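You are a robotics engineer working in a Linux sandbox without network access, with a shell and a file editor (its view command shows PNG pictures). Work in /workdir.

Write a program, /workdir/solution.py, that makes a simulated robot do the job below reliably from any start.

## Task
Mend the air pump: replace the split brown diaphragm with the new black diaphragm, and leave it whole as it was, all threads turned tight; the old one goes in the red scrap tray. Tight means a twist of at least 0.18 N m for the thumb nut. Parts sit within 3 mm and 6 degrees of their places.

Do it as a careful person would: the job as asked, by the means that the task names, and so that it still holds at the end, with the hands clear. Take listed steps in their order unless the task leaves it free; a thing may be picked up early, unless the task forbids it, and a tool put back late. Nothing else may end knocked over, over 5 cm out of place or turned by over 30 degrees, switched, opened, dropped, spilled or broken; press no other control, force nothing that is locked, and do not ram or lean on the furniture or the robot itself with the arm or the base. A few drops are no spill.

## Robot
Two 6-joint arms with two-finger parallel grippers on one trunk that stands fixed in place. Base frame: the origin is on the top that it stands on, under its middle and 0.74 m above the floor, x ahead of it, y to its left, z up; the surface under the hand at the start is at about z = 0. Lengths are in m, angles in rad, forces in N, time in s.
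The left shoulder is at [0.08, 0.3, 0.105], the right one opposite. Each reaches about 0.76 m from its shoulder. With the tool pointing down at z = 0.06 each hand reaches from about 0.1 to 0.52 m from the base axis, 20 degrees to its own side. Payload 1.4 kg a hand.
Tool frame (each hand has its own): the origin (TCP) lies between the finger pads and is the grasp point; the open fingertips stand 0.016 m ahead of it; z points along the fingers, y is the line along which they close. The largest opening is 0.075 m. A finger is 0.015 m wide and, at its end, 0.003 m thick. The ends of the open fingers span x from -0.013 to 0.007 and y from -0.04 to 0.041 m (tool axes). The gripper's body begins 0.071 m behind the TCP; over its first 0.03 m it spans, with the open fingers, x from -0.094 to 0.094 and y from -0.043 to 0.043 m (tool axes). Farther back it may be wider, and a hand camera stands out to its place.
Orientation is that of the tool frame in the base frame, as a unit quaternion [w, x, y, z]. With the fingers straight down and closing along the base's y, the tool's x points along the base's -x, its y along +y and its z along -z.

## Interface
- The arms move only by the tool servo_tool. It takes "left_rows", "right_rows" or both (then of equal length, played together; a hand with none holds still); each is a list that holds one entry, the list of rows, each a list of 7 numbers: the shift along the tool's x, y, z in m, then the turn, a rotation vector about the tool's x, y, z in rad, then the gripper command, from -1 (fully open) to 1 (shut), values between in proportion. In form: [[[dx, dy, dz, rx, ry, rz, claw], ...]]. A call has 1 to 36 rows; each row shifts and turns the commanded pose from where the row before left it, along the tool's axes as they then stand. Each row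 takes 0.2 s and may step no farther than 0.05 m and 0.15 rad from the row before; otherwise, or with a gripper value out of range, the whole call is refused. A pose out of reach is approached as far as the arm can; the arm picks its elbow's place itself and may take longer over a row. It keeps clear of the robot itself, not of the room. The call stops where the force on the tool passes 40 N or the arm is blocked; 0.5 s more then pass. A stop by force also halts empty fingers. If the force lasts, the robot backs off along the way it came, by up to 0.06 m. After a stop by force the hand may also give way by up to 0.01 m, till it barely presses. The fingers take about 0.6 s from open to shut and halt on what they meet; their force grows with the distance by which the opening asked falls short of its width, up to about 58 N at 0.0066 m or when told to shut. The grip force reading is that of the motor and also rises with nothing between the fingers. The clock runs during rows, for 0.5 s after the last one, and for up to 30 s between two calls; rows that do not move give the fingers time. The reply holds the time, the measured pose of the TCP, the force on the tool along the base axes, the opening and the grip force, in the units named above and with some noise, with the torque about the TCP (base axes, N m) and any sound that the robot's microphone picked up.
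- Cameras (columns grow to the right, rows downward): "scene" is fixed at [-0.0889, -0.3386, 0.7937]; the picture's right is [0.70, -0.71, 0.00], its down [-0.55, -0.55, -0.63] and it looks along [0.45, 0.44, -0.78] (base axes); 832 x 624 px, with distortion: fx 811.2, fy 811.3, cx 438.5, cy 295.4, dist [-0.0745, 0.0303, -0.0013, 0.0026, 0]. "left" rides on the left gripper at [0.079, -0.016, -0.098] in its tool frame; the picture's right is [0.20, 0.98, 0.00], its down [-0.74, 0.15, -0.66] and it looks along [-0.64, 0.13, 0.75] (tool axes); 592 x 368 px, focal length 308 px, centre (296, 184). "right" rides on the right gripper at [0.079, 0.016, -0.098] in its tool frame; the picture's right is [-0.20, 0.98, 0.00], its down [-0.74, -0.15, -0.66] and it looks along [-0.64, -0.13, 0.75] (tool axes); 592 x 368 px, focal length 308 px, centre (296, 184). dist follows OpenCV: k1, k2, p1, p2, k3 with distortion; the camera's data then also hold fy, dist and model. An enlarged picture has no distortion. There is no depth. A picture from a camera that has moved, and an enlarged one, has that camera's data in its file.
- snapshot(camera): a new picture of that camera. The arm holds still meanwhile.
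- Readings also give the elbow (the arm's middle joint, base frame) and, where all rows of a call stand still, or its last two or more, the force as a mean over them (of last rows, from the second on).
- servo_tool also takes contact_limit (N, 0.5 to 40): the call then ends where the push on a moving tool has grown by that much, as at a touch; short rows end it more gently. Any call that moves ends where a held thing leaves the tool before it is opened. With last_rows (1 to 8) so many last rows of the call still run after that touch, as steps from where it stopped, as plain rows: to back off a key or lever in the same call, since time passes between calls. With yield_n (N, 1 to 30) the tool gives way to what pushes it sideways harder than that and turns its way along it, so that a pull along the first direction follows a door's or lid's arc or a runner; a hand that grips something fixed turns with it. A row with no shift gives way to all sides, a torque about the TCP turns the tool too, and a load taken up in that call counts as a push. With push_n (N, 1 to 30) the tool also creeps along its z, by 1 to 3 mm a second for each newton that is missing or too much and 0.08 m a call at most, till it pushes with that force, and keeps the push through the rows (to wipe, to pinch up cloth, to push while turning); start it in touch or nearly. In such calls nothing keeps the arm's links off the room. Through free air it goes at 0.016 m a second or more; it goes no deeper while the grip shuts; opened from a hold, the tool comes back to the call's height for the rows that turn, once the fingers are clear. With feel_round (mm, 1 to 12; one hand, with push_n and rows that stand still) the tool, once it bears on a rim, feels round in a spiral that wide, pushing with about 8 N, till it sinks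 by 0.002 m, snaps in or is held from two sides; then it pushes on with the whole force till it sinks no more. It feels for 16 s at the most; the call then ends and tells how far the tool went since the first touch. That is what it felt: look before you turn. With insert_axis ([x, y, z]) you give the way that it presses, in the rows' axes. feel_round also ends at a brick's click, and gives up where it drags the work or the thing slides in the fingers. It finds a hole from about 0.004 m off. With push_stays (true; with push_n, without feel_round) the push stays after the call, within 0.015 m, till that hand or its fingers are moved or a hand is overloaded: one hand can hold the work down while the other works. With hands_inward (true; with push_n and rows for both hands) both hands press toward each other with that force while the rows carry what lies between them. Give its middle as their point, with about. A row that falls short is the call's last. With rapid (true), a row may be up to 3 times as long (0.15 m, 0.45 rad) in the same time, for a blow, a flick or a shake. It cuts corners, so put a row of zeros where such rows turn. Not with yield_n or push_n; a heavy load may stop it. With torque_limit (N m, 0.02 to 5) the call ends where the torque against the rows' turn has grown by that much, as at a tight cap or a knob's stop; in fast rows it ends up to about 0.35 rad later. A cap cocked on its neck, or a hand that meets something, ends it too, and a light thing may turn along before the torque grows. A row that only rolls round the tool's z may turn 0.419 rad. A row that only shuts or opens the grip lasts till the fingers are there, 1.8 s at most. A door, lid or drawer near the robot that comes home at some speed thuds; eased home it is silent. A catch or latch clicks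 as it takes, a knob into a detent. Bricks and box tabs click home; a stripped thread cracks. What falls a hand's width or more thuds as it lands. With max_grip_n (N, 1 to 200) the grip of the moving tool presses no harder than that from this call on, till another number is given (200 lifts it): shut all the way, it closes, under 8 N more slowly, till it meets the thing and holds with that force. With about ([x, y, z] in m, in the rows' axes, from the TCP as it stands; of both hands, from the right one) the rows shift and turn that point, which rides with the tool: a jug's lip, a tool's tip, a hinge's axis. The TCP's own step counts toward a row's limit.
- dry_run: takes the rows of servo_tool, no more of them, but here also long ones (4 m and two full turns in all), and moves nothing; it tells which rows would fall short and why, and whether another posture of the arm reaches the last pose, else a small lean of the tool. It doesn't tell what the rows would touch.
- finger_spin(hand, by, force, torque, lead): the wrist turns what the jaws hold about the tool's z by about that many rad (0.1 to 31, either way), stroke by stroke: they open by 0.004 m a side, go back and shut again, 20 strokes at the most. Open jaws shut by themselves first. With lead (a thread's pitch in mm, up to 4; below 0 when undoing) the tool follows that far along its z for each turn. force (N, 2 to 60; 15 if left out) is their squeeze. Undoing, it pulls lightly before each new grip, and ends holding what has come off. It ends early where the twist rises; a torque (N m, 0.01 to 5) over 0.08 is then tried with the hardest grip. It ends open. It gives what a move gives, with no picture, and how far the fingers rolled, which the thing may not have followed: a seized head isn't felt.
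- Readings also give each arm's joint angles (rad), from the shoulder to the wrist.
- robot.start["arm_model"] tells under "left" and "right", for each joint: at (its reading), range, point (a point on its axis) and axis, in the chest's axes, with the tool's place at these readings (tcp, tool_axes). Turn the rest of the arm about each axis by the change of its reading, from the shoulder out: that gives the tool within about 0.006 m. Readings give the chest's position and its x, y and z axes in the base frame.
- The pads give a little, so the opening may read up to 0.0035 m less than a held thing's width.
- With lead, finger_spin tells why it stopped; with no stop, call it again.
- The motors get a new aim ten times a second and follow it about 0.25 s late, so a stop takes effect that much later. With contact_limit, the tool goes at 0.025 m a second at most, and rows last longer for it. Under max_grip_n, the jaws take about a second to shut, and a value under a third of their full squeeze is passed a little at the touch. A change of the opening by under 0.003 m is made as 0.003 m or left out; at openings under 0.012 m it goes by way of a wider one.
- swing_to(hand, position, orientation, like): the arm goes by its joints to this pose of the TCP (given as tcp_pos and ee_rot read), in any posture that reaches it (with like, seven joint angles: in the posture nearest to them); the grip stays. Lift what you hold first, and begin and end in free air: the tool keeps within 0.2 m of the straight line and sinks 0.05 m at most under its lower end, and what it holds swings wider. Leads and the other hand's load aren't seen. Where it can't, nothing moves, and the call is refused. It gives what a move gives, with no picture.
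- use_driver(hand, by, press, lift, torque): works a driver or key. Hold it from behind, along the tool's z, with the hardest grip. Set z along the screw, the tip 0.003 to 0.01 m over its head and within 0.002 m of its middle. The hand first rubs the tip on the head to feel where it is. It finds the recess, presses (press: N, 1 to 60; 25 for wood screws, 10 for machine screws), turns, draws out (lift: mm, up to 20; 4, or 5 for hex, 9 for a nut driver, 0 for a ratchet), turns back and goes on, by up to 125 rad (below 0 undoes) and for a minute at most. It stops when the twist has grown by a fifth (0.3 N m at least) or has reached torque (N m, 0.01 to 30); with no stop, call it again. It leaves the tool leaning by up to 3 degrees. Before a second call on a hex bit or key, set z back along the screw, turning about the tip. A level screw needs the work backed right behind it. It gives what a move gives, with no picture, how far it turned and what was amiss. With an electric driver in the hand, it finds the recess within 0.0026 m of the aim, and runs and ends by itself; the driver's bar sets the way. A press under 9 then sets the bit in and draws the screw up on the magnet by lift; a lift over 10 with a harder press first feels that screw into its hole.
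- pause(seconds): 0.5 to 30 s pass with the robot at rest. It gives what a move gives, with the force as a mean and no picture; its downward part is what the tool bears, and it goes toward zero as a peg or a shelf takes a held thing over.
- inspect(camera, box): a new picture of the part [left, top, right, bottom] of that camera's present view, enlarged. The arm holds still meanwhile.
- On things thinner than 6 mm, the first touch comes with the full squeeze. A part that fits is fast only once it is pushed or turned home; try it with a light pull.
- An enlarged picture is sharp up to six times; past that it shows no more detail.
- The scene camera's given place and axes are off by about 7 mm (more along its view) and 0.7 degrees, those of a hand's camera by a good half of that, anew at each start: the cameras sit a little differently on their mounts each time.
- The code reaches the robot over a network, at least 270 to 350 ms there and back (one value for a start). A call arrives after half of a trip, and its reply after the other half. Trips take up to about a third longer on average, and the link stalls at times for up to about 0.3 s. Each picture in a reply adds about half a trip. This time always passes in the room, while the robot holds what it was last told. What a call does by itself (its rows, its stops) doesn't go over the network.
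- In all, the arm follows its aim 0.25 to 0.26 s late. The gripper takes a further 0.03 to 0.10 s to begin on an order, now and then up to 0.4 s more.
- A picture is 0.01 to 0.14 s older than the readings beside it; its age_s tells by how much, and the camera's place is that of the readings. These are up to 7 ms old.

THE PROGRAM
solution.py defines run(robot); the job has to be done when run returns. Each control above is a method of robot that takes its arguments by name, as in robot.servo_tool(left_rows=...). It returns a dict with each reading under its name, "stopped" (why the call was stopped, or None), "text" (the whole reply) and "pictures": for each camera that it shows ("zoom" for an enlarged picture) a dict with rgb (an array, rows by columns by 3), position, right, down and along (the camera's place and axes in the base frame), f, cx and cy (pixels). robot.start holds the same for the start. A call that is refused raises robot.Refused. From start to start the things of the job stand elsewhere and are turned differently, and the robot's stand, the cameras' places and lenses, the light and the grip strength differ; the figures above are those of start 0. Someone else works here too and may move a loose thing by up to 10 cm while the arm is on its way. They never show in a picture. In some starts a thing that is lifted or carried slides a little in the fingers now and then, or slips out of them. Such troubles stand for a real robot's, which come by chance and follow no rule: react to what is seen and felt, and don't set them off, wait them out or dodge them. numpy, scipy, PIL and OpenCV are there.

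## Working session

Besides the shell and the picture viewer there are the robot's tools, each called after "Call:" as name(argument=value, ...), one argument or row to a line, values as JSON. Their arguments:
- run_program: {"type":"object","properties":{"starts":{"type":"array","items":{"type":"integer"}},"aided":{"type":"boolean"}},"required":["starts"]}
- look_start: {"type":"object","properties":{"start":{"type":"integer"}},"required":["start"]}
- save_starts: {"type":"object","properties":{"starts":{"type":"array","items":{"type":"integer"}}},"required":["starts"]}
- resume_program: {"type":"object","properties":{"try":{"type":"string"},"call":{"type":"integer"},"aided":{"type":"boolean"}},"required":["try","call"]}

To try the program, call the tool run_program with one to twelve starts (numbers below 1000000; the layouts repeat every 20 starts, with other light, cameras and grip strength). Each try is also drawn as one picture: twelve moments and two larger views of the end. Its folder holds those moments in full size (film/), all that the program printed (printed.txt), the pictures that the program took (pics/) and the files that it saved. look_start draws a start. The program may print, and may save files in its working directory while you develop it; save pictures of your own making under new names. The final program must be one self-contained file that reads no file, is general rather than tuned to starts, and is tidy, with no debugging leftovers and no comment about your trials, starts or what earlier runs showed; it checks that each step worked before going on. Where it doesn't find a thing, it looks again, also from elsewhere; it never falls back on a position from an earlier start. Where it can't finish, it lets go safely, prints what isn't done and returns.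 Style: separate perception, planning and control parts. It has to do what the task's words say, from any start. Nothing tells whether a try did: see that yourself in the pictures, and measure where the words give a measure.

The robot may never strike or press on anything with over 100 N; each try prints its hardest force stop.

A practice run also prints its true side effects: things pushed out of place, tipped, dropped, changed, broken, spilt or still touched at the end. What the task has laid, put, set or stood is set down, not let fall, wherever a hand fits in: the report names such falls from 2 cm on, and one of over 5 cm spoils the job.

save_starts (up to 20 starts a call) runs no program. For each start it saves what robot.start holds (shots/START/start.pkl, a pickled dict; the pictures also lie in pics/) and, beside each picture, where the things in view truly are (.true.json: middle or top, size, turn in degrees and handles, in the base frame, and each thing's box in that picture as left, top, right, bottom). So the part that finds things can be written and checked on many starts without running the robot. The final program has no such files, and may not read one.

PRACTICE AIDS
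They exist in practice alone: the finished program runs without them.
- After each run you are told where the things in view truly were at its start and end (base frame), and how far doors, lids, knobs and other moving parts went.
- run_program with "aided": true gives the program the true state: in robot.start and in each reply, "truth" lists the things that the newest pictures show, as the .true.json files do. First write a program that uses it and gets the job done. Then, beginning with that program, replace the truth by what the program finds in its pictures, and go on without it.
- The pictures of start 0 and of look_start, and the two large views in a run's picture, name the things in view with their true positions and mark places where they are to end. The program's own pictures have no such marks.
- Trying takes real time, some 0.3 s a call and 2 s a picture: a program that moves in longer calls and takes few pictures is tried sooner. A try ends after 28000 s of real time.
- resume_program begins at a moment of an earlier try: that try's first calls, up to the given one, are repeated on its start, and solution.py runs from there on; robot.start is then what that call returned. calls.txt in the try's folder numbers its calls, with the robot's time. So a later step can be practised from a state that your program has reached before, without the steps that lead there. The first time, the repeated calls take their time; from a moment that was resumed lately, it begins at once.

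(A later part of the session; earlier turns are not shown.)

```bash
cd /workdir; cat src/22_board.py src/25_fingers.py src/30_parts.py src/32_find.py
```

```text
# ======================================================================================
# Perception: the board
# ======================================================================================

BOARD_CORNERS = np.c_[np.array([(-1, -1), (1, -1), (1, 1), (-1, 1)]) * BOARD_HALF, np.full(4, BOARD_TOP)]
BOARD_RIM = [Wire(list(zip(BOARD_CORNERS, np.roll(BOARD_CORNERS, 1, 0))))]


def find_board(view):
    """The board's pose in a picture from afar, as the greyer rectangle on the table, and how well its rim shows."""
    cell, gap, best = 4 * MM, 2, (-np.inf, None)
    colour = cv2.GaussianBlur(view.rgb.astype(np.float32), (0, 0), 1.5) + 10
    greyness = np.log(colour[..., 2] / colour[..., 0])
    x, y = np.meshgrid(np.arange(-0.8, 0.8, cell), np.arange(-0.4, 0.4, cell), indexing="ij")
    half = np.round(BOARD_HALF / cell).astype(int)
    for yaw in np.arange(-115, -64, 1.5) * DEG:
        plane = flat(0.33, 0, BOARD_TOP, yaw)
        uv = view.project(apply(plane, np.dstack([x, y, 0 * x])))
        top, score = np.where(view.shows(uv), sample(greyness, uv), np.nan), 0
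        for axis, side in product((0, 1), (-1, 1)):
            rise = np.clip(np.nan_to_num(np.roll(top, side * gap, axis) - np.roll(top, -side * gap, axis)), -0.1, 0.3)
            line = np.ones((1, 2 * half[1]) if axis == 0 else (2 * half[0], 1))
            score += np.roll(cv2.filter2D(rise, -1, line, borderType=cv2.BORDER_CONSTANT), -side * half[axis], axis)
        peak = np.unravel_index(score.argmax(), score.shape)
        best = max(best, (score[peak], plane @ flat(x[peak], y[peak], -BOARD_TOP)), key=lambda result: result[0])
    spread = [10 * MM] * 3 + [0.012, 0.012, 0.03]
    fit = Fit([view], BOARD_RIM, best[1], spread, reaches=(8, 6, 4, 3, 2, 1.5, 1, 1))
    return fit.pose, fit.support


def count_squares(view, board):
    """Shifts a view that is registered to the grid by whole squares till the board's rim fits, if that is clear."""
    shifts = [board @ flat(x * GRID_PITCH, y * GRID_PITCH) for x, y in product((-1, 0, 1), repeat=2)]
    found = np.array([Fit([view], BOARD_RIM, shift, [1 * MM] * 2 + [0] * 4, reaches=(2, 1.5, 1)).found for shift in shifts])
    second, first = found.argsort()[-2:]
    if found[first] < found[second] + 15:
        return False
    view.pose = board @ inv(shifts[first]) @ view.pose
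    return True


# ======================================================================================
# Perception: the hand's own fingers
# ======================================================================================

# A finger's outline in the tool's frame, with y counted outward from its pad.
FINGER = np.array([(-66, 3.2, -50), (-4.5, -0.5, 16), (5.2, 0, 16), (5.4, 2.8, 16), (6, 7.5, -12), (6, 24.4, -52),
                   (7, 25, -65), (6, 0, -65), (-80, 3, -65), (-80, 25, -65)]) * MM
FINGER_FACES = [(8, 1, 2, 7), (2, 3, 4, 5, 6, 7), (6, 7, 8, 9)]
FINGER_EDGES = [(0, 1), (2, 3), (3, 4), (4, 5)]
FINGERTIP = 16 * MM
OPEN = 75 * MM


def fingers(gap):
    return [(FINGER + [0, gap / 2, 0]) * [1, side, 1] for side in (-1, 1)]


def finger_mask(view, tool, gap, margin):
    """The pixels that the gripper covers."""
    mask = np.zeros(view.rgb.shape[:2], np.uint8)
    faces = [finger[list(face)] for finger in fingers(gap) for face in FINGER_FACES]
    faces.append(np.array([(12, -60, -66), (12, 60, -66), (-60, 60, -75), (-60, -60, -75)]) * MM)
    for face in faces:
        cv2.fillPoly(mask, [np.round(view.project(apply(tool, face))).astype(np.int32)], 1)
    return cv2.dilate(mask, cv2.getStructuringElement(cv2.MORPH_ELLIPSE, (2 * margin + 1,) * 2))


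def fit_mount(views, given):
    """The camera's true pose in the tool's frame, from the empty fingers' outlines, and how well they fit."""
    def shapes(view):
        return [Wire([finger[list(edge)] for finger in fingers(view.gap) for edge in FINGER_EDGES])]

    views = [copy(view) for view in views]
    for view in views:
        view.pose, view.covered = given, np.zeros_like(view.covered)
    starts = [flat(x * MM, y * MM, z * MM) for x in (-5, 0, 5) for y in (-4, 0, 4) for z in (-6, 0, 6)]
    spread = [5 * MM] * 3 + [0.006] * 3
    start = max((Fit(views[:1], shapes, np.eye(4), spread, start=start, reaches=(5, 3, 2, 1)) for start in starts),
                key=lambda fit: fit.support).pose
    fit = Fit(views, shapes, np.eye(4), spread, start=start)
    return inv(fit.pose) @ given, fit.support


# ======================================================================================
# Perception: the parts, in millimetres, each with its origin under its middle
# ======================================================================================

BLACK = (-5.0, -0.95), (-0.15, 0.15), (-0.16, 0.22)
BLUE = (-3.0, -0.15), (-0.5, -0.08), (0.05, 0.45)
BRASS = (-2.6, 0.3), (0.05, 0.55), (-2.5, -0.55)
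BROWN = (-3.0, -0.25), (0.19, 0.6), (-0.45, -0.03)
RED = (-2.4, 0.2), (0.45, 2.0), (-0.3, 0.25)
TAN = (-3.0, -0.3), (0.13, 0.48), (-0.62, -0.2)

BLOCK = [Box((-77.5, -27.7, 0), (77.5, 27.7, 21))]
STUDS = [Cylinder(x, 3, 22, 66) for x in (-66, 66)] + [Cylinder(x, 2, 67) for x in (-66, 66)]
STUD = [Cylinder(0, 3, 1, 8), Cylinder(0, 2, 9)]
WORKS = [Cylinder(-44, 6, 22, 38), Cylinder(-44, 2.7, 38, 48), Box((22, -19, 22), (52, 19, 30)),
         Box((27, -10, 30), (47, 10, 34))]
BOSS = [Cylinder(-12, 10.5, 22, 29.5), Cylinder(-12, 9.1, 31)]
CUP = [Cylinder(0, 13.9, 0, 12), Cylinder(0, 2.5, 12, 25), Cylinder(0, 1.5, 26)]
BAR = [Box((-50, -9, 0), (30, 9, 8)), Cylinder(-41, 3.3, 8), Cylinder(-9, 3.3, 8)]
MAGNET = [Box((30, -9, 0), (50, 9, 9))]
HOOD = [Box((-77.7, -27.9, 0), (77.7, 27.9, 35.6)), Cylinder(-66, 3.7, 36), Cylinder(66, 3.7, 36)]
KNOB = [Cylinder(0, 7.5, 0, 5), Cylinder(0, 12.4, 5, 16), Cylinder(0, 3.1, 16)]
WALL = [Box((41.5, -44, 0), (44, 44, 21), sharp=False), Wire(np.array([[(44, -34, 21), (44, 34, 21)]]) * MM)]
DISH = [Box((-42, -42, 0), (42, 42, 4), sharp=False)] + sum((placed(WALL, flat(yaw=k * np.pi / 2)) for k in range(4)), [])


@dataclass(eq=False)
class Kind:
    """How a part looks and how it is handled."""
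    patches: dict  # its shapes by colour; the first colour is the one that is searched for
    period: float  # the turn after which it looks the same again; 0 if it is round
    tilts: tuple = (0,)  # at which it may lie
    pinch: tuple = (0, 0, 0)  # the point between the pads
    width: float = 0
    grip: float = 0
    entry: float = 0  # the height over its seat at which its holes meet their pins
    rise: float = 0  # the height over its seat at which it is clear of the pump

    @cached_property
    def footprint(self):
        return np.unique(edge_points(sum(self.patches.values(), []), 0.012).round(3) * [1, 1, 0], axis=0)


NUT = Kind({BRASS: KNOB}, 0, (0, 90 * DEG, np.pi), (0, 0, 10.5 * MM), 25 * MM, 30, 9 * MM, 22 * MM)
COVER = Kind({BROWN: HOOD}, np.pi, (0,), (0, 0, 20 * MM), 56 * MM, 20, 12 * MM, 54 * MM)
LEVER = Kind({BLACK: MAGNET, None: BAR}, 2 * np.pi, (0,), (15 * MM, 0, 4 * MM), 18 * MM, 20, 11 * MM, 35 * MM)
NEW = Kind({BLACK: CUP}, 0, (0, 28 * DEG, 90 * DEG, 131 * DEG), (0, 0, 6 * MM), 28 * MM, 15, 9 * MM, 35 * MM)
OLD = replace(NEW, patches={TAN: CUP})
TRAY = Kind({RED: DISH}, np.pi / 2)
CHASSIS = Kind({BLUE: BLOCK}, 2 * np.pi)


class Part:
    """A thing that lies at a pose, sits on the pump, or is in a hand; `seat` is its place on the pump."""

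    def __init__(self, name, kind, seat=None):
        self.name, self.kind, self.seat = name, kind, seat
        self.pose, self.sits, self.lost, self.examined = None, None, False, False

    @property
    def patches(self):
        return self.kind.patches

    @property
    def shapes(self):
        return [shape for shapes in self.kind.patches.values() for shape in shapes]

    @property
    def period(self):
        return self.kind.period

    def place(self, pose):
        """Takes a new pose, or among those that look the same the one that is turned least from the last."""
        if self.period:
            pose = pose @ flat(yaw=-self.period * np.round(wrap(yaw_of(pose) - yaw_of(self.pose)) / self.period))
        self.pose, self.sits, self.lost = pose, None, False

    def resting(self, x, y, level, yaw, tilt=0.0):
        pose = flat(x, y, 0, yaw) @ frame(rot([0, tilt, 0]))
        return raised(pose, level - apply(pose, edge_points(self.shapes))[:, 2].min())


class Bench:
    """What is known of the board and the things on it."""

    def __init__(self):
        self.board = None
        self.nuts = [Part(f"thumb nut {k + 1}", NUT, flat(x * MM, 0, 58 * MM)) for k, x in enumerate((-66, 66))]
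        self.cover = Part("cover", COVER, flat(z=22 * MM))
        self.lever = Part("lever", LEVER, flat(-3 * MM, 0, 38 * MM))
        self.old = Part("old diaphragm", OLD, flat(-12 * MM, 0, 22 * MM))
        self.new = Part("new diaphragm", NEW, self.old.seat)
        self.tray = Part("scrap tray", TRAY)
        self.pump = Pump(self)
        self.parts = [*self.nuts, self.cover, self.lever, self.old, self.new, self.tray, self.pump]
        for part in self.parts[:5]:
            part.sits = part.seat

    def lay(self, board):
        """Takes the board's pose; the loose things are yet to be found on it."""
        self.board = board
        for part in (self.new, self.tray, self.pump):
            part.pose, part.lost = board, True

    def pose_of(self, part):
        return part.pose if part.sits is None else self.pump.pose @ part.sits

    def turn_round(self):
        """Takes the pump's other end for the one with the coil."""
        self.pump.pose = self.pump.pose @ flat(yaw=np.pi)
        for part in (*self.nuts, self.cover):
            part.seat = flat(yaw=np.pi) @ part.seat

    def things(self, *left_out):
        """The shapes of each other thing whose place is known."""
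        return [placed(part.shapes_without(left_out) if part is self.pump else part.shapes, part.pose)
                for part in self.parts if part not in left_out and part.sits is None and not part.lost]

    def others(self, *left_out):
        return [shape for shapes in self.things(*left_out) for shape in shapes]

    def level(self, point, carriers=True):
        """The height of what something small would lie on at this point."""
        top = 58 * MM if self.pump.closed else 22 * MM
        for carrier, half, height in ((self.pump, (78, 28), top), (self.tray, (42, 42), 4 * MM)):
            if carriers and not carrier.lost:
                if (np.abs(apply(inv(carrier.pose), point)[:2]) < np.array(half) * MM).all():
                    return BOARD_TOP + height
        return BOARD_TOP if (np.abs(apply(inv(self.board), point)[:2]) < BOARD_HALF).all() else 0.0


class Pump(Part):
    """The chassis with whatever sits on it."""

    def __init__(self, bench):
        super().__init__("pump", CHASSIS)
        self.bench = bench

    @property
    def closed(self):
        return self.bench.cover.sits is not None

    @property
    def patches(self):
        return {BROWN: placed(HOOD, self.bench.cover.sits)} if self.closed else self.kind.patches

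    @property
    def period(self):
        return np.pi if self.closed else self.kind.period

    @property
    def shapes(self):
        return self.shapes_without(())

    def shapes_without(self, left_out):
        bench, inside = self.bench, not self.closed or self.bench.cover in left_out
        members = [part for part in bench.nuts + [bench.cover] + inside * [bench.lever, bench.old, bench.new]
                   if part.sits is not None and part not in left_out]
        return (BLOCK + STUDS + inside * WORKS + (inside and bench.old.sits is bench.new.sits is None) * BOSS
                + [shape for part in members for shape in placed(part.shapes, part.sits)])


# ======================================================================================
# Perception: finding the parts
# ======================================================================================

class Likeness:
    """Tells how well the pixels of a part's colours fill its outline at a pose, and end there."""

    def __init__(self, view, part, others):
        self.view, self.shapes, self.others = view, part.shapes, others
        self.patches = [(view.match(colour), shapes, edge_points(shapes, 12 * MM))
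                        for colour, shapes in part.patches.items() if colour]
        self.taken = view.mask(edge_points([shape], 12 * MM) for shape in others)

    def __call__(self, pose):
        """The likeness, and the share of the part that shows."""
        view, results = self.view, []
        camera = inv(pose) @ view.pose
        for match, shapes, points in self.patches:
            uv = view.project(apply(pose, points))
            pad = 0.2 * np.ptp(uv, axis=0).min() + 1
            uv = uv.min(0) - pad + np.mgrid[0:1:26j, 0:1:26j].reshape(2, -1).T * (np.ptp(uv, axis=0) + 2 * pad)
            rays = view.rays(uv) @ camera[:3, :3].T
            depths = hits(camera[:3, 3], rays, shapes)
            inside = np.isfinite(depths) & (depths < hits(camera[:3, 3], rays, self.shapes) + 1e-6)
            coloured = sample(match, uv)
            counts = view.shows(uv, 0) & ((sample(self.taken, uv) == 0) | inside & (coloured > 0.5))
            union = np.maximum(coloured, inside)[counts].sum()
            results.append(((coloured * inside)[counts].sum() / max(union, 1), inside[counts].sum() / max(inside.sum(), 1)))
        return np.mean(results, axis=0)

    def score(self, pose):
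        likeness, shown = self(pose)
        return likeness * min(1, 0.4 + shown)

    def climb(self, pose, turning):
        """The pose nearby on the same level that is most alike."""
        best = self.score(pose)
        for size in np.array([4, 4, 2, 2, 1, 1]) * np.ptp(self.patches[0][2], axis=0).max() / 25:
            for axis, sign in product((0, 1, 5)[:2 + turning], (-1, 1)):
                trial = nudged(pose, np.eye(6)[axis] * sign * (size if axis < 2 else min(20 * size, 0.2)))
                score = self.score(trial)
                if score > best:
                    pose, best = trial, score
        return pose


class Sighting:
    """A part's pose, fitted to views from a guess, and how much speaks for it."""

    def __init__(self, judges, guess, spread=None, start=None):
        if spread is None:
            spread = [3 * MM] * 3 + [0.15] * 3 if tilt_of(guess) > 0.1 else [3 * MM, 3 * MM, 0, 0, 0, 0.04]
        fit = Fit([judge.view for judge in judges], judges[0].shapes, guess, spread, judges[0].others, start)
        self.pose, self.support, self.found = fit.pose, fit.support, fit.found
        likeness, shown = np.array([judge(fit.pose) for judge in judges]).T
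        self.likeness, self.shown = likeness @ shown / max(shown.sum(), 1e-6), shown.max()
        self.score = (self.likeness + self.support) * min(1, 0.4 + self.shown)
        alike = self.likeness > 0.4 and self.support > 0.25 and self.likeness + self.support > 0.9 and self.found > 10
        self.good = alike or self.support > 0.6 and self.found > 100


def judges_of(views, part, bench):
    others = bench.others(part)
    return [Likeness(view, part, others) for view in views]


def best_of(sightings):
    return max((sighting for sighting in sightings if sighting and sighting.good), key=lambda s: s.score, default=None)


def blobs(view, part, bench, taken):
    """The middles of the patches of a part's colour that are of about its size and lie on or near the board."""
    colour, shapes = next(iter(part.patches.items()))
    mask = cv2.morphologyEx(((view.match(colour) > 0.5) & (view.covered == 0)).astype(np.uint8),
                            cv2.MORPH_OPEN, np.ones((3, 3), np.uint8))
    _, _, stats, middles = cv2.connectedComponentsWithStats(mask)
    points, found = edge_points(shapes), []
    for area, middle in zip(stats[1:, cv2.CC_STAT_AREA], middles[1:]):
        spot = view.on_plane(middle, BOARD_TOP + points[:, 2].mean())
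        x, y, _ = apply(inv(bench.board), spot)
        expected = np.ptp(points, axis=0)[:2].prod() * (view.f / norm(spot - view.eye)) ** 2
        if abs(x) < BOARD_HALF[0] + 0.12 and -0.15 - BOARD_HALF[1] < y < BOARD_HALF[1] + 0.04:
            if 0.15 < area / expected < 4:
                found.append((abs(np.log(area / expected)) + float(sample(taken, middle[None])[0]), middle))
    return [middle for _, middle in sorted(found, key=lambda entry: entry[0])[:5]]


def guesses(view, part, bench, pixel):
    """The poses at which a part could lie with its first patch at this pixel."""
    points = edge_points(next(iter(part.patches.values())))
    centre = (points.min(0) + points.max(0)) / 2 if part.period else part.kind.pinch
    levels = BOARD_TOP + np.array([-9, 0, 4, 22, 58]) * MM
    for tilt in part.kind.tilts:
        lying = part.resting(0, 0, 0, 0, tilt)
        period = part.period or (2 * np.pi if 0 < tilt < np.pi else 0.1)
        for level in levels:
            spot = view.on_plane(pixel, level + apply(lying, centre)[2])
            if abs(bench.level(spot, not part.period) - level) < 1 * MM:
                for yaw in np.arange(0, period, 15 * DEG if part.period else 30 * DEG):
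                    pose = flat(z=level, yaw=yaw) @ lying
                    yield flat(*(spot - apply(pose, centre))[:2]) @ pose


def search(views, part, bench):
    """The best sighting of a part anywhere in the first view, judged by all views."""
    judges, ranked = judges_of(views, part, bench), []

    def promise(pose):
        score = np.mean([judge.score(pose) for judge in judges])
        if None in part.patches:
            return score / 2 + Fit(views[:1], part.shapes, pose, [2 * MM] * 2 + [0] * 3 + [0.1], reaches=(4, 2, 1)).support
        return score + 0.1 * (tilt_of(pose) < 0.1)

    for pixel in blobs(views[0], part, bench, judges[0].taken):
        poses = [(promise(pose), pose) for pose in guesses(views[0], part, bench, pixel)]
        ranked += sorted(poses, key=lambda entry: -entry[0])[:5]
    sightings = []
    for score, pose in sorted(ranked, key=lambda entry: -entry[0])[:7]:
        if score > 0.25:
            turning = None not in part.patches and bool(part.period or tilt_of(pose) > 0.1)
            sighting = Sighting(judges, judges[0].climb(pose, turning))
            if not part.period:
                sighting.score -= 0.7 * sighting.support + 0.03 * (tilt_of(sighting.pose) > 0.2)
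            sightings += [sighting] * bool(sighting.shown > 0.35 and sighting.support > 0.4 and sighting.found > 14)
    return best_of(sightings)


def sight_seated(views, part, bench):
    """The best sighting of a part on its pins, at any height."""
    guess = raised(bench.pump.pose @ part.seat, 3 * MM)
    spread = [0.7 * MM, 0.7 * MM, 8 * MM, 0.01, 0.07, 0.015] if part.period else [0.5 * MM, 0.5 * MM, 8 * MM, 0.02, 0.02, 0]
    judges = judges_of(views, part, bench)
    return best_of(Sighting(judges, guess, spread, raised(guess, dz * MM)) for dz in (-3, 0.5, 4, 8))


def sight_held(views, part, tool, grasp, gap, slipped):
    """A sighting of a held part, whose pose is that of the tool moved by as much as the part has slid."""
    squash = np.diag([1, gap / part.kind.width if gap < 0.88 * part.kind.width else 1, 1, 1])
    held = copy(part)
    held.kind = replace(part.kind, patches={colour: placed(shapes, squash @ grasp) for colour, shapes in part.patches.items()})
    judges = [Likeness(view, held, []) for view in views]
    if not slipped:
        return Sighting(judges, tool, [0.5 * MM, 0.7 * MM, 2 * MM, 0.01, 0.02, 0.015])
    spread = [3 * MM, 0.7 * MM, 5 * MM, 0.01, 0.15, 0.015]
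    slides = (0, 4, 0), (0, 8, 0), (-3, 2, 0), (3, 2, 0), (0, 0, 0.15), (0, 0, -0.15), (0, 2, 0.35), (0, 2, -0.35)
    starts = [Sighting(judges[:1], tool, spread, moved(tool, np.array([x * MM, 0, z * MM, 0, swing, 0])))
              for x, z, swing in slides]
    return Sighting(judges, tool, spread, max(starts, key=lambda sighting: sighting.score).pose)


def sight_stud(views, nut, bench):
    """The nut's seat on the pump, from its stud, beside which the cover has some play."""
    seat = bench.pump.pose @ nut.seat
    fit = Fit(views, STUD, seat, [1 * MM] * 2 + [0] * 4, placed(nut.shapes, nut.pose), reaches=(8, 6, 4, 3, 2, 1.5, 1))
    return inv(bench.pump.pose) @ fit.pose if fit.support > 0.3 and fit.found > 10 else nut.seat


def pump_stays_down(view, bench, part, rise):
    """Whether the pump stands as it did, rather than tipping over an edge after a part that has been lifted."""
    def found(tip):
        return Fit([view], bench.pump.shapes, bench.pump.pose @ tip, [1 * MM] * 2 + [0] * 3 + [0.005],
                   placed(part.shapes, part.pose)).found

    edges = np.array([(78, 0, 0), (-78, 0, 0), (0, 28, 0), (0, -28, 0)]) * MM
    return found(np.eye(4)) > max(found(about(edge, np.cross(UP, edge) * rise / (edge @ (edge - part.seat[:3, 3]))))
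                                  for edge in edges)


def covers(view, part, footprint, bench):
    """Whether a part's colour shows on a patch of the board where nothing is known to be."""
    known = view.mask(edge_points([shape], 0.012) for shape in bench.others())
    patch = (view.mask([footprint]) > 0) & (known == 0) & (view.covered == 0)
    return patch.sum() > 50 and view.match(next(iter(part.patches)))[patch].mean() > 0.15


def lies_in_tray(bench, part):
    middle = apply(inv(bench.tray.pose) @ part.pose, part.kind.pinch)
    return part.sits is None and np.abs(middle[:2]).max() < 0.035 and middle[2] < 0.022
```

```bash
cd /workdir; cat src/40_kin.py src/42_clear.py src/45_plan.py
```

```text
# ======================================================================================
# Planning: the arm's kinematics and how far its true pose lies from its readings
# ======================================================================================

class Kinematics:
    """A yaw joint, three parallel pitch joints, and a wrist whose last two axes meet."""
    MARGINS = np.array([0.05, 0.05, 0.10, 0.10, 0.10, 0.06])
    STIFFNESS = np.array([80.0, 80, 80, 10, 10, 10])

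    def __init__(self, model, chest):
        self.used = [i for i, axis in enumerate(model["axis"]) if any(axis)]
        self.at = np.array(model["at"])[self.used]
        self.axes = np.array([unit(model["axis"][i]) for i in self.used]) @ chest[:3, :3].T
        self.points = apply(chest, np.array(model["point"])[self.used])
        self.low, self.high = np.array(model["range"])[self.used].T
        u, _, vt = np.linalg.svd(np.array(model["tool_axes"]).T)
        self.tool = chest @ frame(u @ vt, model["tcp"])
        a, p = self.axes, self.points
        self.wrist = p[5] + a[5] * ((p[4] - p[5]) @ a[5])
        self.wrist_in_tool = apply(inv(self.tool), self.wrist)
        self.base = p[0]

    def chain(self, q):
        """Joint axes, points on them and the tool's pose."""
        T, axes, points = np.eye(4), [], []
        for axis, point, angle in zip(self.axes, self.points, q - self.at):
            axes.append(T[:3, :3] @ axis)
            points.append(apply(T, point))
            T = T @ about(point, axis * angle)
        return np.array(axes), np.array(points), T @ self.tool

    def forward(self, q):
        return self.chain(q)[2]

    def inverse(self, T):
        """Joint angles with the elbow up, and the least room that a joint has left (below 0: out of reach)."""
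        a, p = self.axes, self.points
        normal, d = a[1], np.zeros(6)
        d[0] = angle_about(a[0], self.wrist - p[0], apply(T, self.wrist_in_tool) - p[0])
        T = about(p[0], -a[0] * d[0]) @ T
        turn = T[:3, :3] @ self.tool[:3, :3].T
        roll_axis = turn @ a[5]
        d[4] = ((np.arcsin(np.clip(roll_axis @ normal, -1, 1)) - np.arcsin(a[5] @ normal))
                * np.sign(np.cross(a[4], a[5]) @ normal))
        pitch = angle_about(normal, rot(a[4] * d[4]) @ a[5], roll_axis)
        d[5] = rotvec(rot(-a[4] * d[4]) @ rot(-normal * pitch) @ turn) @ a[5]
        reach = apply(T, self.wrist_in_tool) + rot(normal * pitch) @ (p[3] - self.wrist) - p[1]
        upper, fore = p[2] - p[1], p[3] - p[2]
        cosine = (reach @ reach - upper @ upper - fore @ fore) / (2 * norm(upper) * norm(fore))
        bent = angle_about(normal, upper, fore)
        d[2] = np.sign(bent) * np.arccos(np.clip(cosine, -1, 1)) - bent
        d[1] = angle_about(normal, upper + rot(normal * d[2]) @ fore, reach)
        d[3] = pitch - d[1] - d[2]
        q = self.at + d
        q[5] = wrap(q[5])
        room = (np.minimum(q - self.low, self.high - q) - self.MARGINS).min()
        return q, min(room, 3 * (0.97 - cosine))

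    def loaded(self, T, force, point):
        """The aim at which the soft joints, with the tool held at T, exert a force at a point."""
        q = self.inverse(T)[0]
        axes, points, _ = self.chain(q)
        return self.forward(q + np.cross(axes, apply(T, point) - points) @ force / self.STIFFNESS)


class PoseError:
    """Learns, from looks at the grid, the twist between the tool's read pose and its true one.

    A Kalman filter over joint offsets, joint sag and small offsets at the base and at the tool;
    what the last look leaves unexplained is applied near the pose where it was taken.
    """
    MEAN = np.r_[0, -0.007, 0.01, 0.015, 0, 0, -0.02, -0.035, -0.05, np.zeros(12)]
    SPREAD = np.r_[[0.025] * 6, [0.02] * 3, [0.014] * 2, 0.003, [0.007] * 2, 0.02, [0.001] * 3, [0.006] * 3]
    SCATTER = np.r_[[0.6 * MM] * 3, [0.003] * 3]

    def __init__(self, kinematics):
        self.kinematics = kinematics
        self.state, self.covariance = self.MEAN.copy(), np.diag(self.SPREAD ** 2)
        self.last = None

    def terms(self, read):
        axes, points, _ = self.kinematics.chain(self.kinematics.inverse(read)[0])
        tcp, R, zero = read[:3, 3], read[:3, :3], np.zeros((3, 3))
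        joints = np.r_[np.cross(axes, tcp - points).T, axes.T]
        levers = np.cross(axes, apply(read, [-0.044, 0, -0.1]) - points)[:, 2]
        base = np.block([[np.eye(3), np.cross(np.eye(3), tcp - [0.3, 0, 0]).T], [zero, np.eye(3)]])
        return np.c_[joints, (joints * levers)[:, 1:4], base, np.block([[R, zero], [zero, R]])]

    def twist(self, read):
        twist = self.terms(read) @ self.state
        if self.last is not None:
            apart = difference(self.last[0], read)
            twist += self.last[1] * np.exp(-(norm(apart[:3]) / 0.12) ** 2 - (norm(apart[3:]) / 0.9) ** 2)
        return twist

    def true(self, read):
        return nudged(read, self.twist(read))

    def read(self, true):
        read = true
        for _ in range(2):
            read = nudged(true, -self.twist(read))
        return read

    def doubt(self, read):
        A = self.terms(read)
        return A @ self.covariance @ A.T + np.diag(self.SCATTER ** 2)

    def learn(self, read, true, covariance):
        A, twist = self.terms(read), difference(read, true)
        gain = self.covariance @ A.T @ inv(self.doubt(read) + covariance)
        self.state = self.state + gain @ (twist - A @ self.state)
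        self.covariance = self.covariance - gain @ A @ self.covariance
        self.last = read, twist - A @ self.state


class Arm:
    """One arm's model, in terms of the tool's true pose."""

    def __init__(self, side, start):
        self.side = side
        self.kinematics = Kinematics(start["arm_model"][side], frame(np.array(start["chest axes"]).T, start["chest position"]))
        self.error = PoseError(self.kinematics)
        self.mount = np.eye(4)

    @property
    def base(self):
        return self.kinematics.base * [1, 1, 0]

    def azimuth(self, point):
        return np.arctan2(point[1] - self.base[1], point[0] - self.base[0])

    def room(self, pose):
        return self.kinematics.inverse(self.error.read(pose))[1]

    def swing(self, start, goal):
        """Poses from start to goal with the joints turning evenly."""
        a, b = (self.kinematics.inverse(self.error.read(pose))[0] for pose in (start, goal))
        count = int(np.abs(b - a).max() / 0.1) + 1
        return [self.error.true(self.kinematics.forward(a + (b - a) * k / count)) for k in range(1, count)] + [goal]

    def limbs(self, read):
        """Clouds of points round the arm's links, with the tool at a read pose."""
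        joints = self.kinematics.chain(self.kinematics.inverse(read)[0])[1]
        spine = np.r_[[self.base], joints[1:4], apply(read, [self.kinematics.wrist_in_tool, (-0.04, 0, -0.1)])]
        ball = np.array([unit(corner) for corner in product((-1, 0, 1), repeat=3)]) * 0.06
        return [np.r_[a + ball, b + ball] for a, b in zip(spine, spine[1:])]


# ======================================================================================
# Planning: keeping clear
# ======================================================================================

AMPLE = 0.03
CRUISE = 0.095


class Hull(Wire):
    """The solid between two rectangles (x0, x1, y0, y1, z), in millimetres."""

    def __init__(self, *rectangles):
        near, far = (np.array([(x0, y0, z), (x1, y0, z), (x1, y1, z), (x0, y1, z)]) * MM
                     for x0, x1, y0, y1, z in rectangles)
        super().__init__([*zip(near, far), *zip(near, np.roll(near, 1, 0)), *zip(far, np.roll(far, 1, 0))])
        planes = np.unique(ConvexHull(np.r_[near, far]).equations.round(9), axis=0)
        self.normals, self.offsets = planes[:, :3], -planes[:, 3]


class Solid:
    """Convex shapes with points on their edges."""

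    def __init__(self, shapes, step=6 * MM):
        self.shapes = [shape for shape in shapes if shape.normals is not None]
        self.points = edge_points(self.shapes, step)
        self.low, self.high = self.points.min(0) - AMPLE, self.points.max(0) + AMPLE

    def distances(self, points):
        near, result = ((points > self.low) & (points < self.high)).all(1), np.full(len(points), np.inf)
        if near.any():
            result[near] = np.min([(points[near] @ shape.normals.T - shape.offsets).max(1) for shape in self.shapes], 0)
        return result


@cache
def gripper(side, gap_mm):
    shapes, half, camera = [], gap_mm / 2, -16 if side == "left" else 16
    for sign in (-1, 1):
        tip, knee, root = ((back, front, sign * half, sign * (half + thickness), z) for back, front, thickness, z in
                           ((-4.5, 5.5, 3, 16), (-29, 6, 7.5, -12), (-88, 7, 26, -71)))
        shapes += [Hull(tip, knee), Hull(knee, root)]
    width = max(43, half + 26)
    return Solid(shapes + [Box((-94, -width, -101), (8, width, -71)), Box((8, camera - 15, -118), (96, camera + 15, -84)),
                           Box((-82, -38, -215), (-6, 38, -101))])


def headroom(body, tool, obstacles):
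    """The room round a hand's body, beyond a margin that grows away from the fingertips."""
    def margins(points):
        return 0.07 * norm(points - UP * FINGERTIP, axis=1)

    points, margin = apply(tool, body.points), margins(body.points)
    room = min(AMPLE, (points[:, 2] - margin).min())
    for obstacle in obstacles:
        if (obstacle.low < points.max(0)).all() and (obstacle.high > points.min(0)).all():
            theirs = apply(inv(tool), obstacle.points)
            room = min(room, (obstacle.distances(points) - margin).min(), (body.distances(theirs) - margins(theirs)).min())
    return room


def surroundings(bench, arms, *left_out):
    """The board, the leaflet that leans back behind it, the robot's feet and the things on the board."""
    board, leaflet = Box((-300, -145, 0), (300, 145, 9)), Hull((-300, 300, 160, 400, 0), (-300, 300, 350, 400, 265))
    feet = [placed([Box((-40, -95, 0), (40, 95, 8)), Cylinder(0, 48, 0, 150)], flat(*arm.base)) for arm in arms]
    return ([Solid(placed([shape], bench.board), 0.1) for shape in (board, leaflet)]
            + [Solid(shapes, 0.02) for shapes in feet + [[Cylinder(0, 62, 0, 150)]]]
            + [Solid(shapes) for shapes in bench.things(*left_out)])


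def lifted(arm, body, tool, height):
    """The pose raised till the body is above a height, off the arm's foot, and leaned outward as far as that needs."""
    radial, axis = rot(UP * arm.azimuth(tool[:3, 3])).T[:2] * [[1], [-1]]
    tool = flat(*radial * max(0, 0.16 - radial @ (tool[:3, 3] - arm.base))) @ tool
    for lean in np.arange(0, 60, 3) * DEG:
        pose = nudged(tool, np.r_[ZERO, axis * lean])
        pose = raised(pose, max(0, height - apply(pose, body.points)[:, 2].min()))
        if arm.room(pose) > 0:
            return pose
    return None


def route(arm, body, start, goal, obstacles):
    """The legs of a clear way, each a list of poses: straight on if it is short, else up, across and down."""
    tight = min(5 * MM, headroom(body, start, obstacles), headroom(body, goal, obstacles)) - 2 * MM
    twist, direct = difference(start, goal), between(start, goal, 0.015, 0.1)
    if norm(twist[:3]) < 0.07 and norm(twist[3:]) < 0.6:
        if all(headroom(body, pose, obstacles) > tight and arm.room(pose) > -0.04 for pose in direct):
            return [direct]
    for height in CRUISE + np.arange(5) * 0.02:
        a, b = (lifted(arm, body, pose, height) for pose in (start, goal))
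        if a is not None and b is not None:
            legs = between(start, a, 0.02, 0.12), arm.swing(a, b), between(b, goal, 0.02, 0.12)
            if all(headroom(body, pose, obstacles) > tight for leg in legs for pose in leg):
                return legs
    raise Trouble(f"there is no clear way for the {arm.side} hand")


# ======================================================================================
# Planning: where the hands look from, take the parts and put them
# ======================================================================================

PLAY = 16 * MM  # how much wider than a part the fingers open
HEADINGS = np.arange(24) * 15 * DEG
STANDS = (0, 0), (0.06, 0), (0.13, 0), (0, 0.1), (0, -0.1), (0.06, 0.15), (0.06, -0.15)
SIGHT = np.dstack([*np.mgrid[-0.8:0.8:7j, -0.55:0.25:5j], np.ones((7, 5))]).reshape(-1, 3)


def rest_pose(arm, board):
    """Drawn in, and swung outward as long as that keeps the hand near the board."""
    poses = [flat(*arm.base, azimuth * DEG * np.sign(arm.base[1])) @ pointing_down([0.22, 0, 0.175], 0, 22 * DEG)
             for azimuth in (45, 30, 15, 0)]
    return next((pose for pose in poses if abs((inv(board) @ pose)[0, 3]) < 0.52), poses[-1])


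def outlook(arm, tool, board):
    """The share of the hand's picture that the board fills."""
    camera = inv(board) @ tool @ arm.mount
    rays = SIGHT @ camera[:3, :3].T
    ground = camera[:3, 3] + rays * camera[2, 3] / np.maximum(-rays[:, 2:], 1e-3)
    return (np.abs(ground[:, :2]) < BOARD_HALF).all(1).mean()


def awkwardness(arm, tool, board):
    return np.arccos(np.clip(-tool[2, 2], -1, 1)) / (20 * DEG) + 3 * max(0, 0.7 - outlook(arm, tool, board))


def in_sight(arm, body, tool, point):
    """Whether the hand's camera has a point well within its picture, and past the fingers."""
    eye = arm.mount[:3, 3]
    rays = apply(inv(tool), point + np.array([(0, 0, 0), (1, 1, 0), (1, -1, 0), (-1, 1, 0), (-1, -1, 0)]) * 0.012) - eye
    x, y, z = (rays @ arm.mount[:3, :3]).T
    return ((np.abs(x) < 0.8 * z) & (np.abs(y) < 0.55 * z) & (hits(eye, rays, body.shapes[:4]) > 1)).all()


def vantages(arm, point, board, obstacles, back=0.03):
    """The best pose from which the hand's camera sees a point, and the best one that looks from another side."""
    body, options = gripper(arm.side, 75), []
    for heading, (farther, aside) in product(HEADINGS, STANDS):
        tool = pointing_down(point - rot(UP * heading) @ [back + farther, aside, 0], heading)
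        tool = lifted(arm, body, tool, CRUISE + 0.01) if 0.13 < norm((tool[:3, 3] - arm.base)[:2]) < 0.6 else None
        if tool is not None and in_sight(arm, body, tool, point):
            options.append((awkwardness(arm, tool, board) + 12 * np.hypot(farther, aside), tool))
    tools, sides = [], []
    for _, tool in sorted(options, key=lambda option: option[0]):
        side = unit(((tool @ arm.mount)[:3, 3] - point)[:2])
        if len(tools) < 2 and all(side @ other < 0.5 for other in sides) and headroom(body, tool, obstacles) > 10 * MM:
            tools, sides = tools + [tool], sides + [side]
    if not tools:
        raise Trouble(f"a place is out of the {arm.side} hand's sight")
    return tools


def corner_vantages(arm, board):
    """Poses from which the hand's camera sees the grid together with the board's end on the arm's side."""
    end = np.sign(apply(inv(board), arm.base)[0])
    for inset, turn in ((0.02, 55), (0.06, 30), (0.0, 85), (0.1, 10)):
        tool = board @ pointing_down([end * (BOARD_HALF[0] - inset), -0.03, 0], (90 + end * turn) * DEG)
        tool = lifted(arm, gripper(arm.side, 75), tool, CRUISE + 0.015)
        if tool is not None:
            yield tool


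def look_spot(arm, part):
    """The point nearest to a part that the arm reaches with ease."""
    way = (part.pose[:3, 3] - arm.base) * [1, 1, 0]
    return arm.base + unit(way) * min(norm(way), 0.42)


def grasp_of(kind, lean, heading=0.0):
    """The part's pose in the frame of a tool that pinches it without the fingertips passing its underside."""
    beyond = 7 * MM
    if abs(lean) < 60 * DEG:
        beyond = min(beyond, (kind.pinch[2] - 2 * MM - 4 * MM * abs(np.sin(lean))) / np.cos(lean))
    return inv(pointing_down(kind.pinch, heading, lean) @ flat(z=beyond - FINGERTIP))


def is_upright(pose):
    return tilt_of(pose) < 10 * DEG


def grasps_of(part, pose):
    if not is_upright(pose) and not part.period:
        leans = tilt_of(pose) + np.array([-40, -34, -27, -18, -8, 0, 12, 25]) * DEG
        return [grasp_of(part.kind, sign * lean) for sign in (1, -1) for lean in leans]
    return [grasp_of(part.kind, lean * DEG, heading) for lean in (0, 6, -6, 12, -12, 19, -19, 27, -27)
            for heading in ((0, np.pi) if part.period else (0,))]


def spins(part, pose):
    """The poses that are as good as this one; a tilted round part is taken with the fingers closing level."""
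    if part.period:
        return [pose]
    level = np.arctan2(pose[2, 1], pose[2, 0])
    return [pose @ flat(yaw=yaw) for yaw in (HEADINGS if is_upright(pose) else (level, level + np.pi))]


@dataclass
class Reach:
    """A hand's pose at a part's pose."""
    cost: float
    pose: np.ndarray
    tool: np.ndarray


def choose(arm, part, grasp, options, rise, board, obstacles, slack=0.0):
    """The best of the part's poses, given with costs, that the hand can come down to with this grasp.

    The hand may be stopped as much as `slack` above it.
    """
    body, best = gripper(arm.side, int(min(part.kind.width + PLAY, OPEN) / MM)), None
    reaches = [Reach(cost, pose, pose @ inv(grasp)) for cost, pose in options]
    reaches = [reach for reach in reaches if reach.tool[2, 2] < -0.7 and norm(reach.tool[:3, 3] - arm.base) < 0.62]
    for reach in reaches:
        reach.cost += awkwardness(arm, reach.tool, board)
    for reach in sorted(reaches, key=lambda reach: reach.cost):
        if best and reach.cost > best.cost:
            break
        room = arm.room(raised(reach.tool, rise))
        room = min(room, arm.room(reach.tool)) if room > 0 else room
        reach.cost += 8 * max(0, 0.15 - room)
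        if room > 0 and (not best or reach.cost < best.cost):
            if all(headroom(body, raised(reach.tool, dz), obstacles) > 0 for dz in (slack, rise / 2, rise)):
                best = reach
    return best


class Goal:
    """The poses, with costs, that a part is to be brought to, and how far above them it comes straight down."""

    def __init__(self, options, rise=0.025):
        self.options, self.rise = options, rise


def seat_goal(bench, part):
    return Goal([(0, pose) for pose in spins(part, bench.pump.pose @ part.seat)], part.kind.rise)


def tray_goal(bench, part):
    spots = [(norm(xy) / 20, bench.tray.pose @ flat(*np.array(xy) * MM, 7 * MM)) for xy in product((-12, 0, 12), repeat=2)]
    return Goal([(cost, pose) for cost, spot in spots for pose in spins(part, spot)], 0.03)


def parking_cost(bench, part, pose, things):
    """How badly a place suits a part that is to wait there; infinite if it is off the board or touches something."""
    footprint = apply(pose, part.kind.footprint)
    gap = things.query(footprint[:, :2])[0].min()
    rim = (BOARD_HALF - np.abs(apply(inv(bench.board), footprint)[:, :2])).min()
    if gap < 0.02 or rim < 0.005 or bench.level(pose[:3, 3]) != BOARD_TOP:
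        return np.inf
    apart = norm(pose[:2, 3] - bench.pump.pose[:2, 3])
    return 60 * max(0, 0.05 - gap) + 30 * max(0, 0.03 - rim) + 15 * max(0, 0.15 - apart) + apart


def ground_plan(bench, part):
    return cKDTree(edge_points(bench.others(part))[:, :2])


def parking_goal(bench, part, users):
    """Free places on the board that these arms reach well; the strip that both reach is left for handing over."""
    things, options = ground_plan(bench, part), []
    for x, y in product(np.arange(-0.27, 0.271, 0.03), np.arange(-0.11, 0.111, 0.0275)):
        spot = apply(bench.board, [x, y, BOARD_TOP])
        spans = [norm(spot - arm.base) for arm in users]
        if max(spans) < 0.52 and min(spans) > 0.16:
            extra = 12 * max(0, max(spans) - 0.3) + 8 * max(0, 0.14 - abs(spot[1]))
            poses = [flat(*spot, yaw) for yaw in HEADINGS[::2] + yaw_of(bench.board)]
            costs = [parking_cost(bench, part, pose, things) for pose in (poses[:6] if part.period else poses[:1])]
            options += [(costs[k % len(costs)] + extra, pose) for k, pose in enumerate(poses)]
    return Goal(sorted((option for option in options if option[0] < np.inf), key=lambda option: option[0])[:240])


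def righting_goal(parking, part, arm, grasp):
    """Parking places, with a tilted part turned as far upright as the hand can lean.

    A part that may fall back is best left where the hand can lean the other way to take it again.
    """
    lean, options = np.arctan2(grasp[2, 0], -grasp[2, 2]), []
    for tilt in np.unique(np.maximum(abs(lean) - np.array([40, 34, 26, 14, 0]) * DEG, 0)):
        lying = part.resting(0, 0, 0, 0, np.sign(lean) * tilt)
        for cost, pose in parking.options[:96]:
            again = tilt < 30 * DEG or arm.room(raised(pose @ inv(grasp_of(part.kind, -np.sign(lean) * 40 * DEG)), 0.03)) > 0
            options.append((cost + tilt / (6 * DEG) + 3 * (not again), pose @ lying))
    return Goal(options)


@dataclass
class Transfer:
    cost: float
    arm: Arm
    grasp: np.ndarray
    pick: Reach


def plan_transfer(arms, part, goal_for, bench, obstacles, current=None):
    """The hand and the grasp that serve best for taking a part and bringing it to its goal, if any do."""
    pose, best = bench.pose_of(part), None
    rise = 0.03 if part.sits is None else max(0.03, part.kind.rise)
    picks = [(arm, grasp, choose(arm, part, grasp, [(0.4 * (arm is not current), spun) for spun in spins(part, pose)],
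                                 rise, bench.board, obstacles)) for arm in arms for grasp in grasps_of(part, pose)]
    for arm, grasp, pick in sorted((entry for entry in picks if entry[2]), key=lambda entry: entry[2].cost):
        if best and pick.cost > best.cost:
            break
        goal = goal_for(arm, grasp)
        place = choose(arm, part, grasp, goal.options, goal.rise, bench.board, obstacles)
        if place and (not best or pick.cost + place.cost < best.cost):
            best = Transfer(pick.cost + place.cost, arm, grasp, pick)
    return best
```

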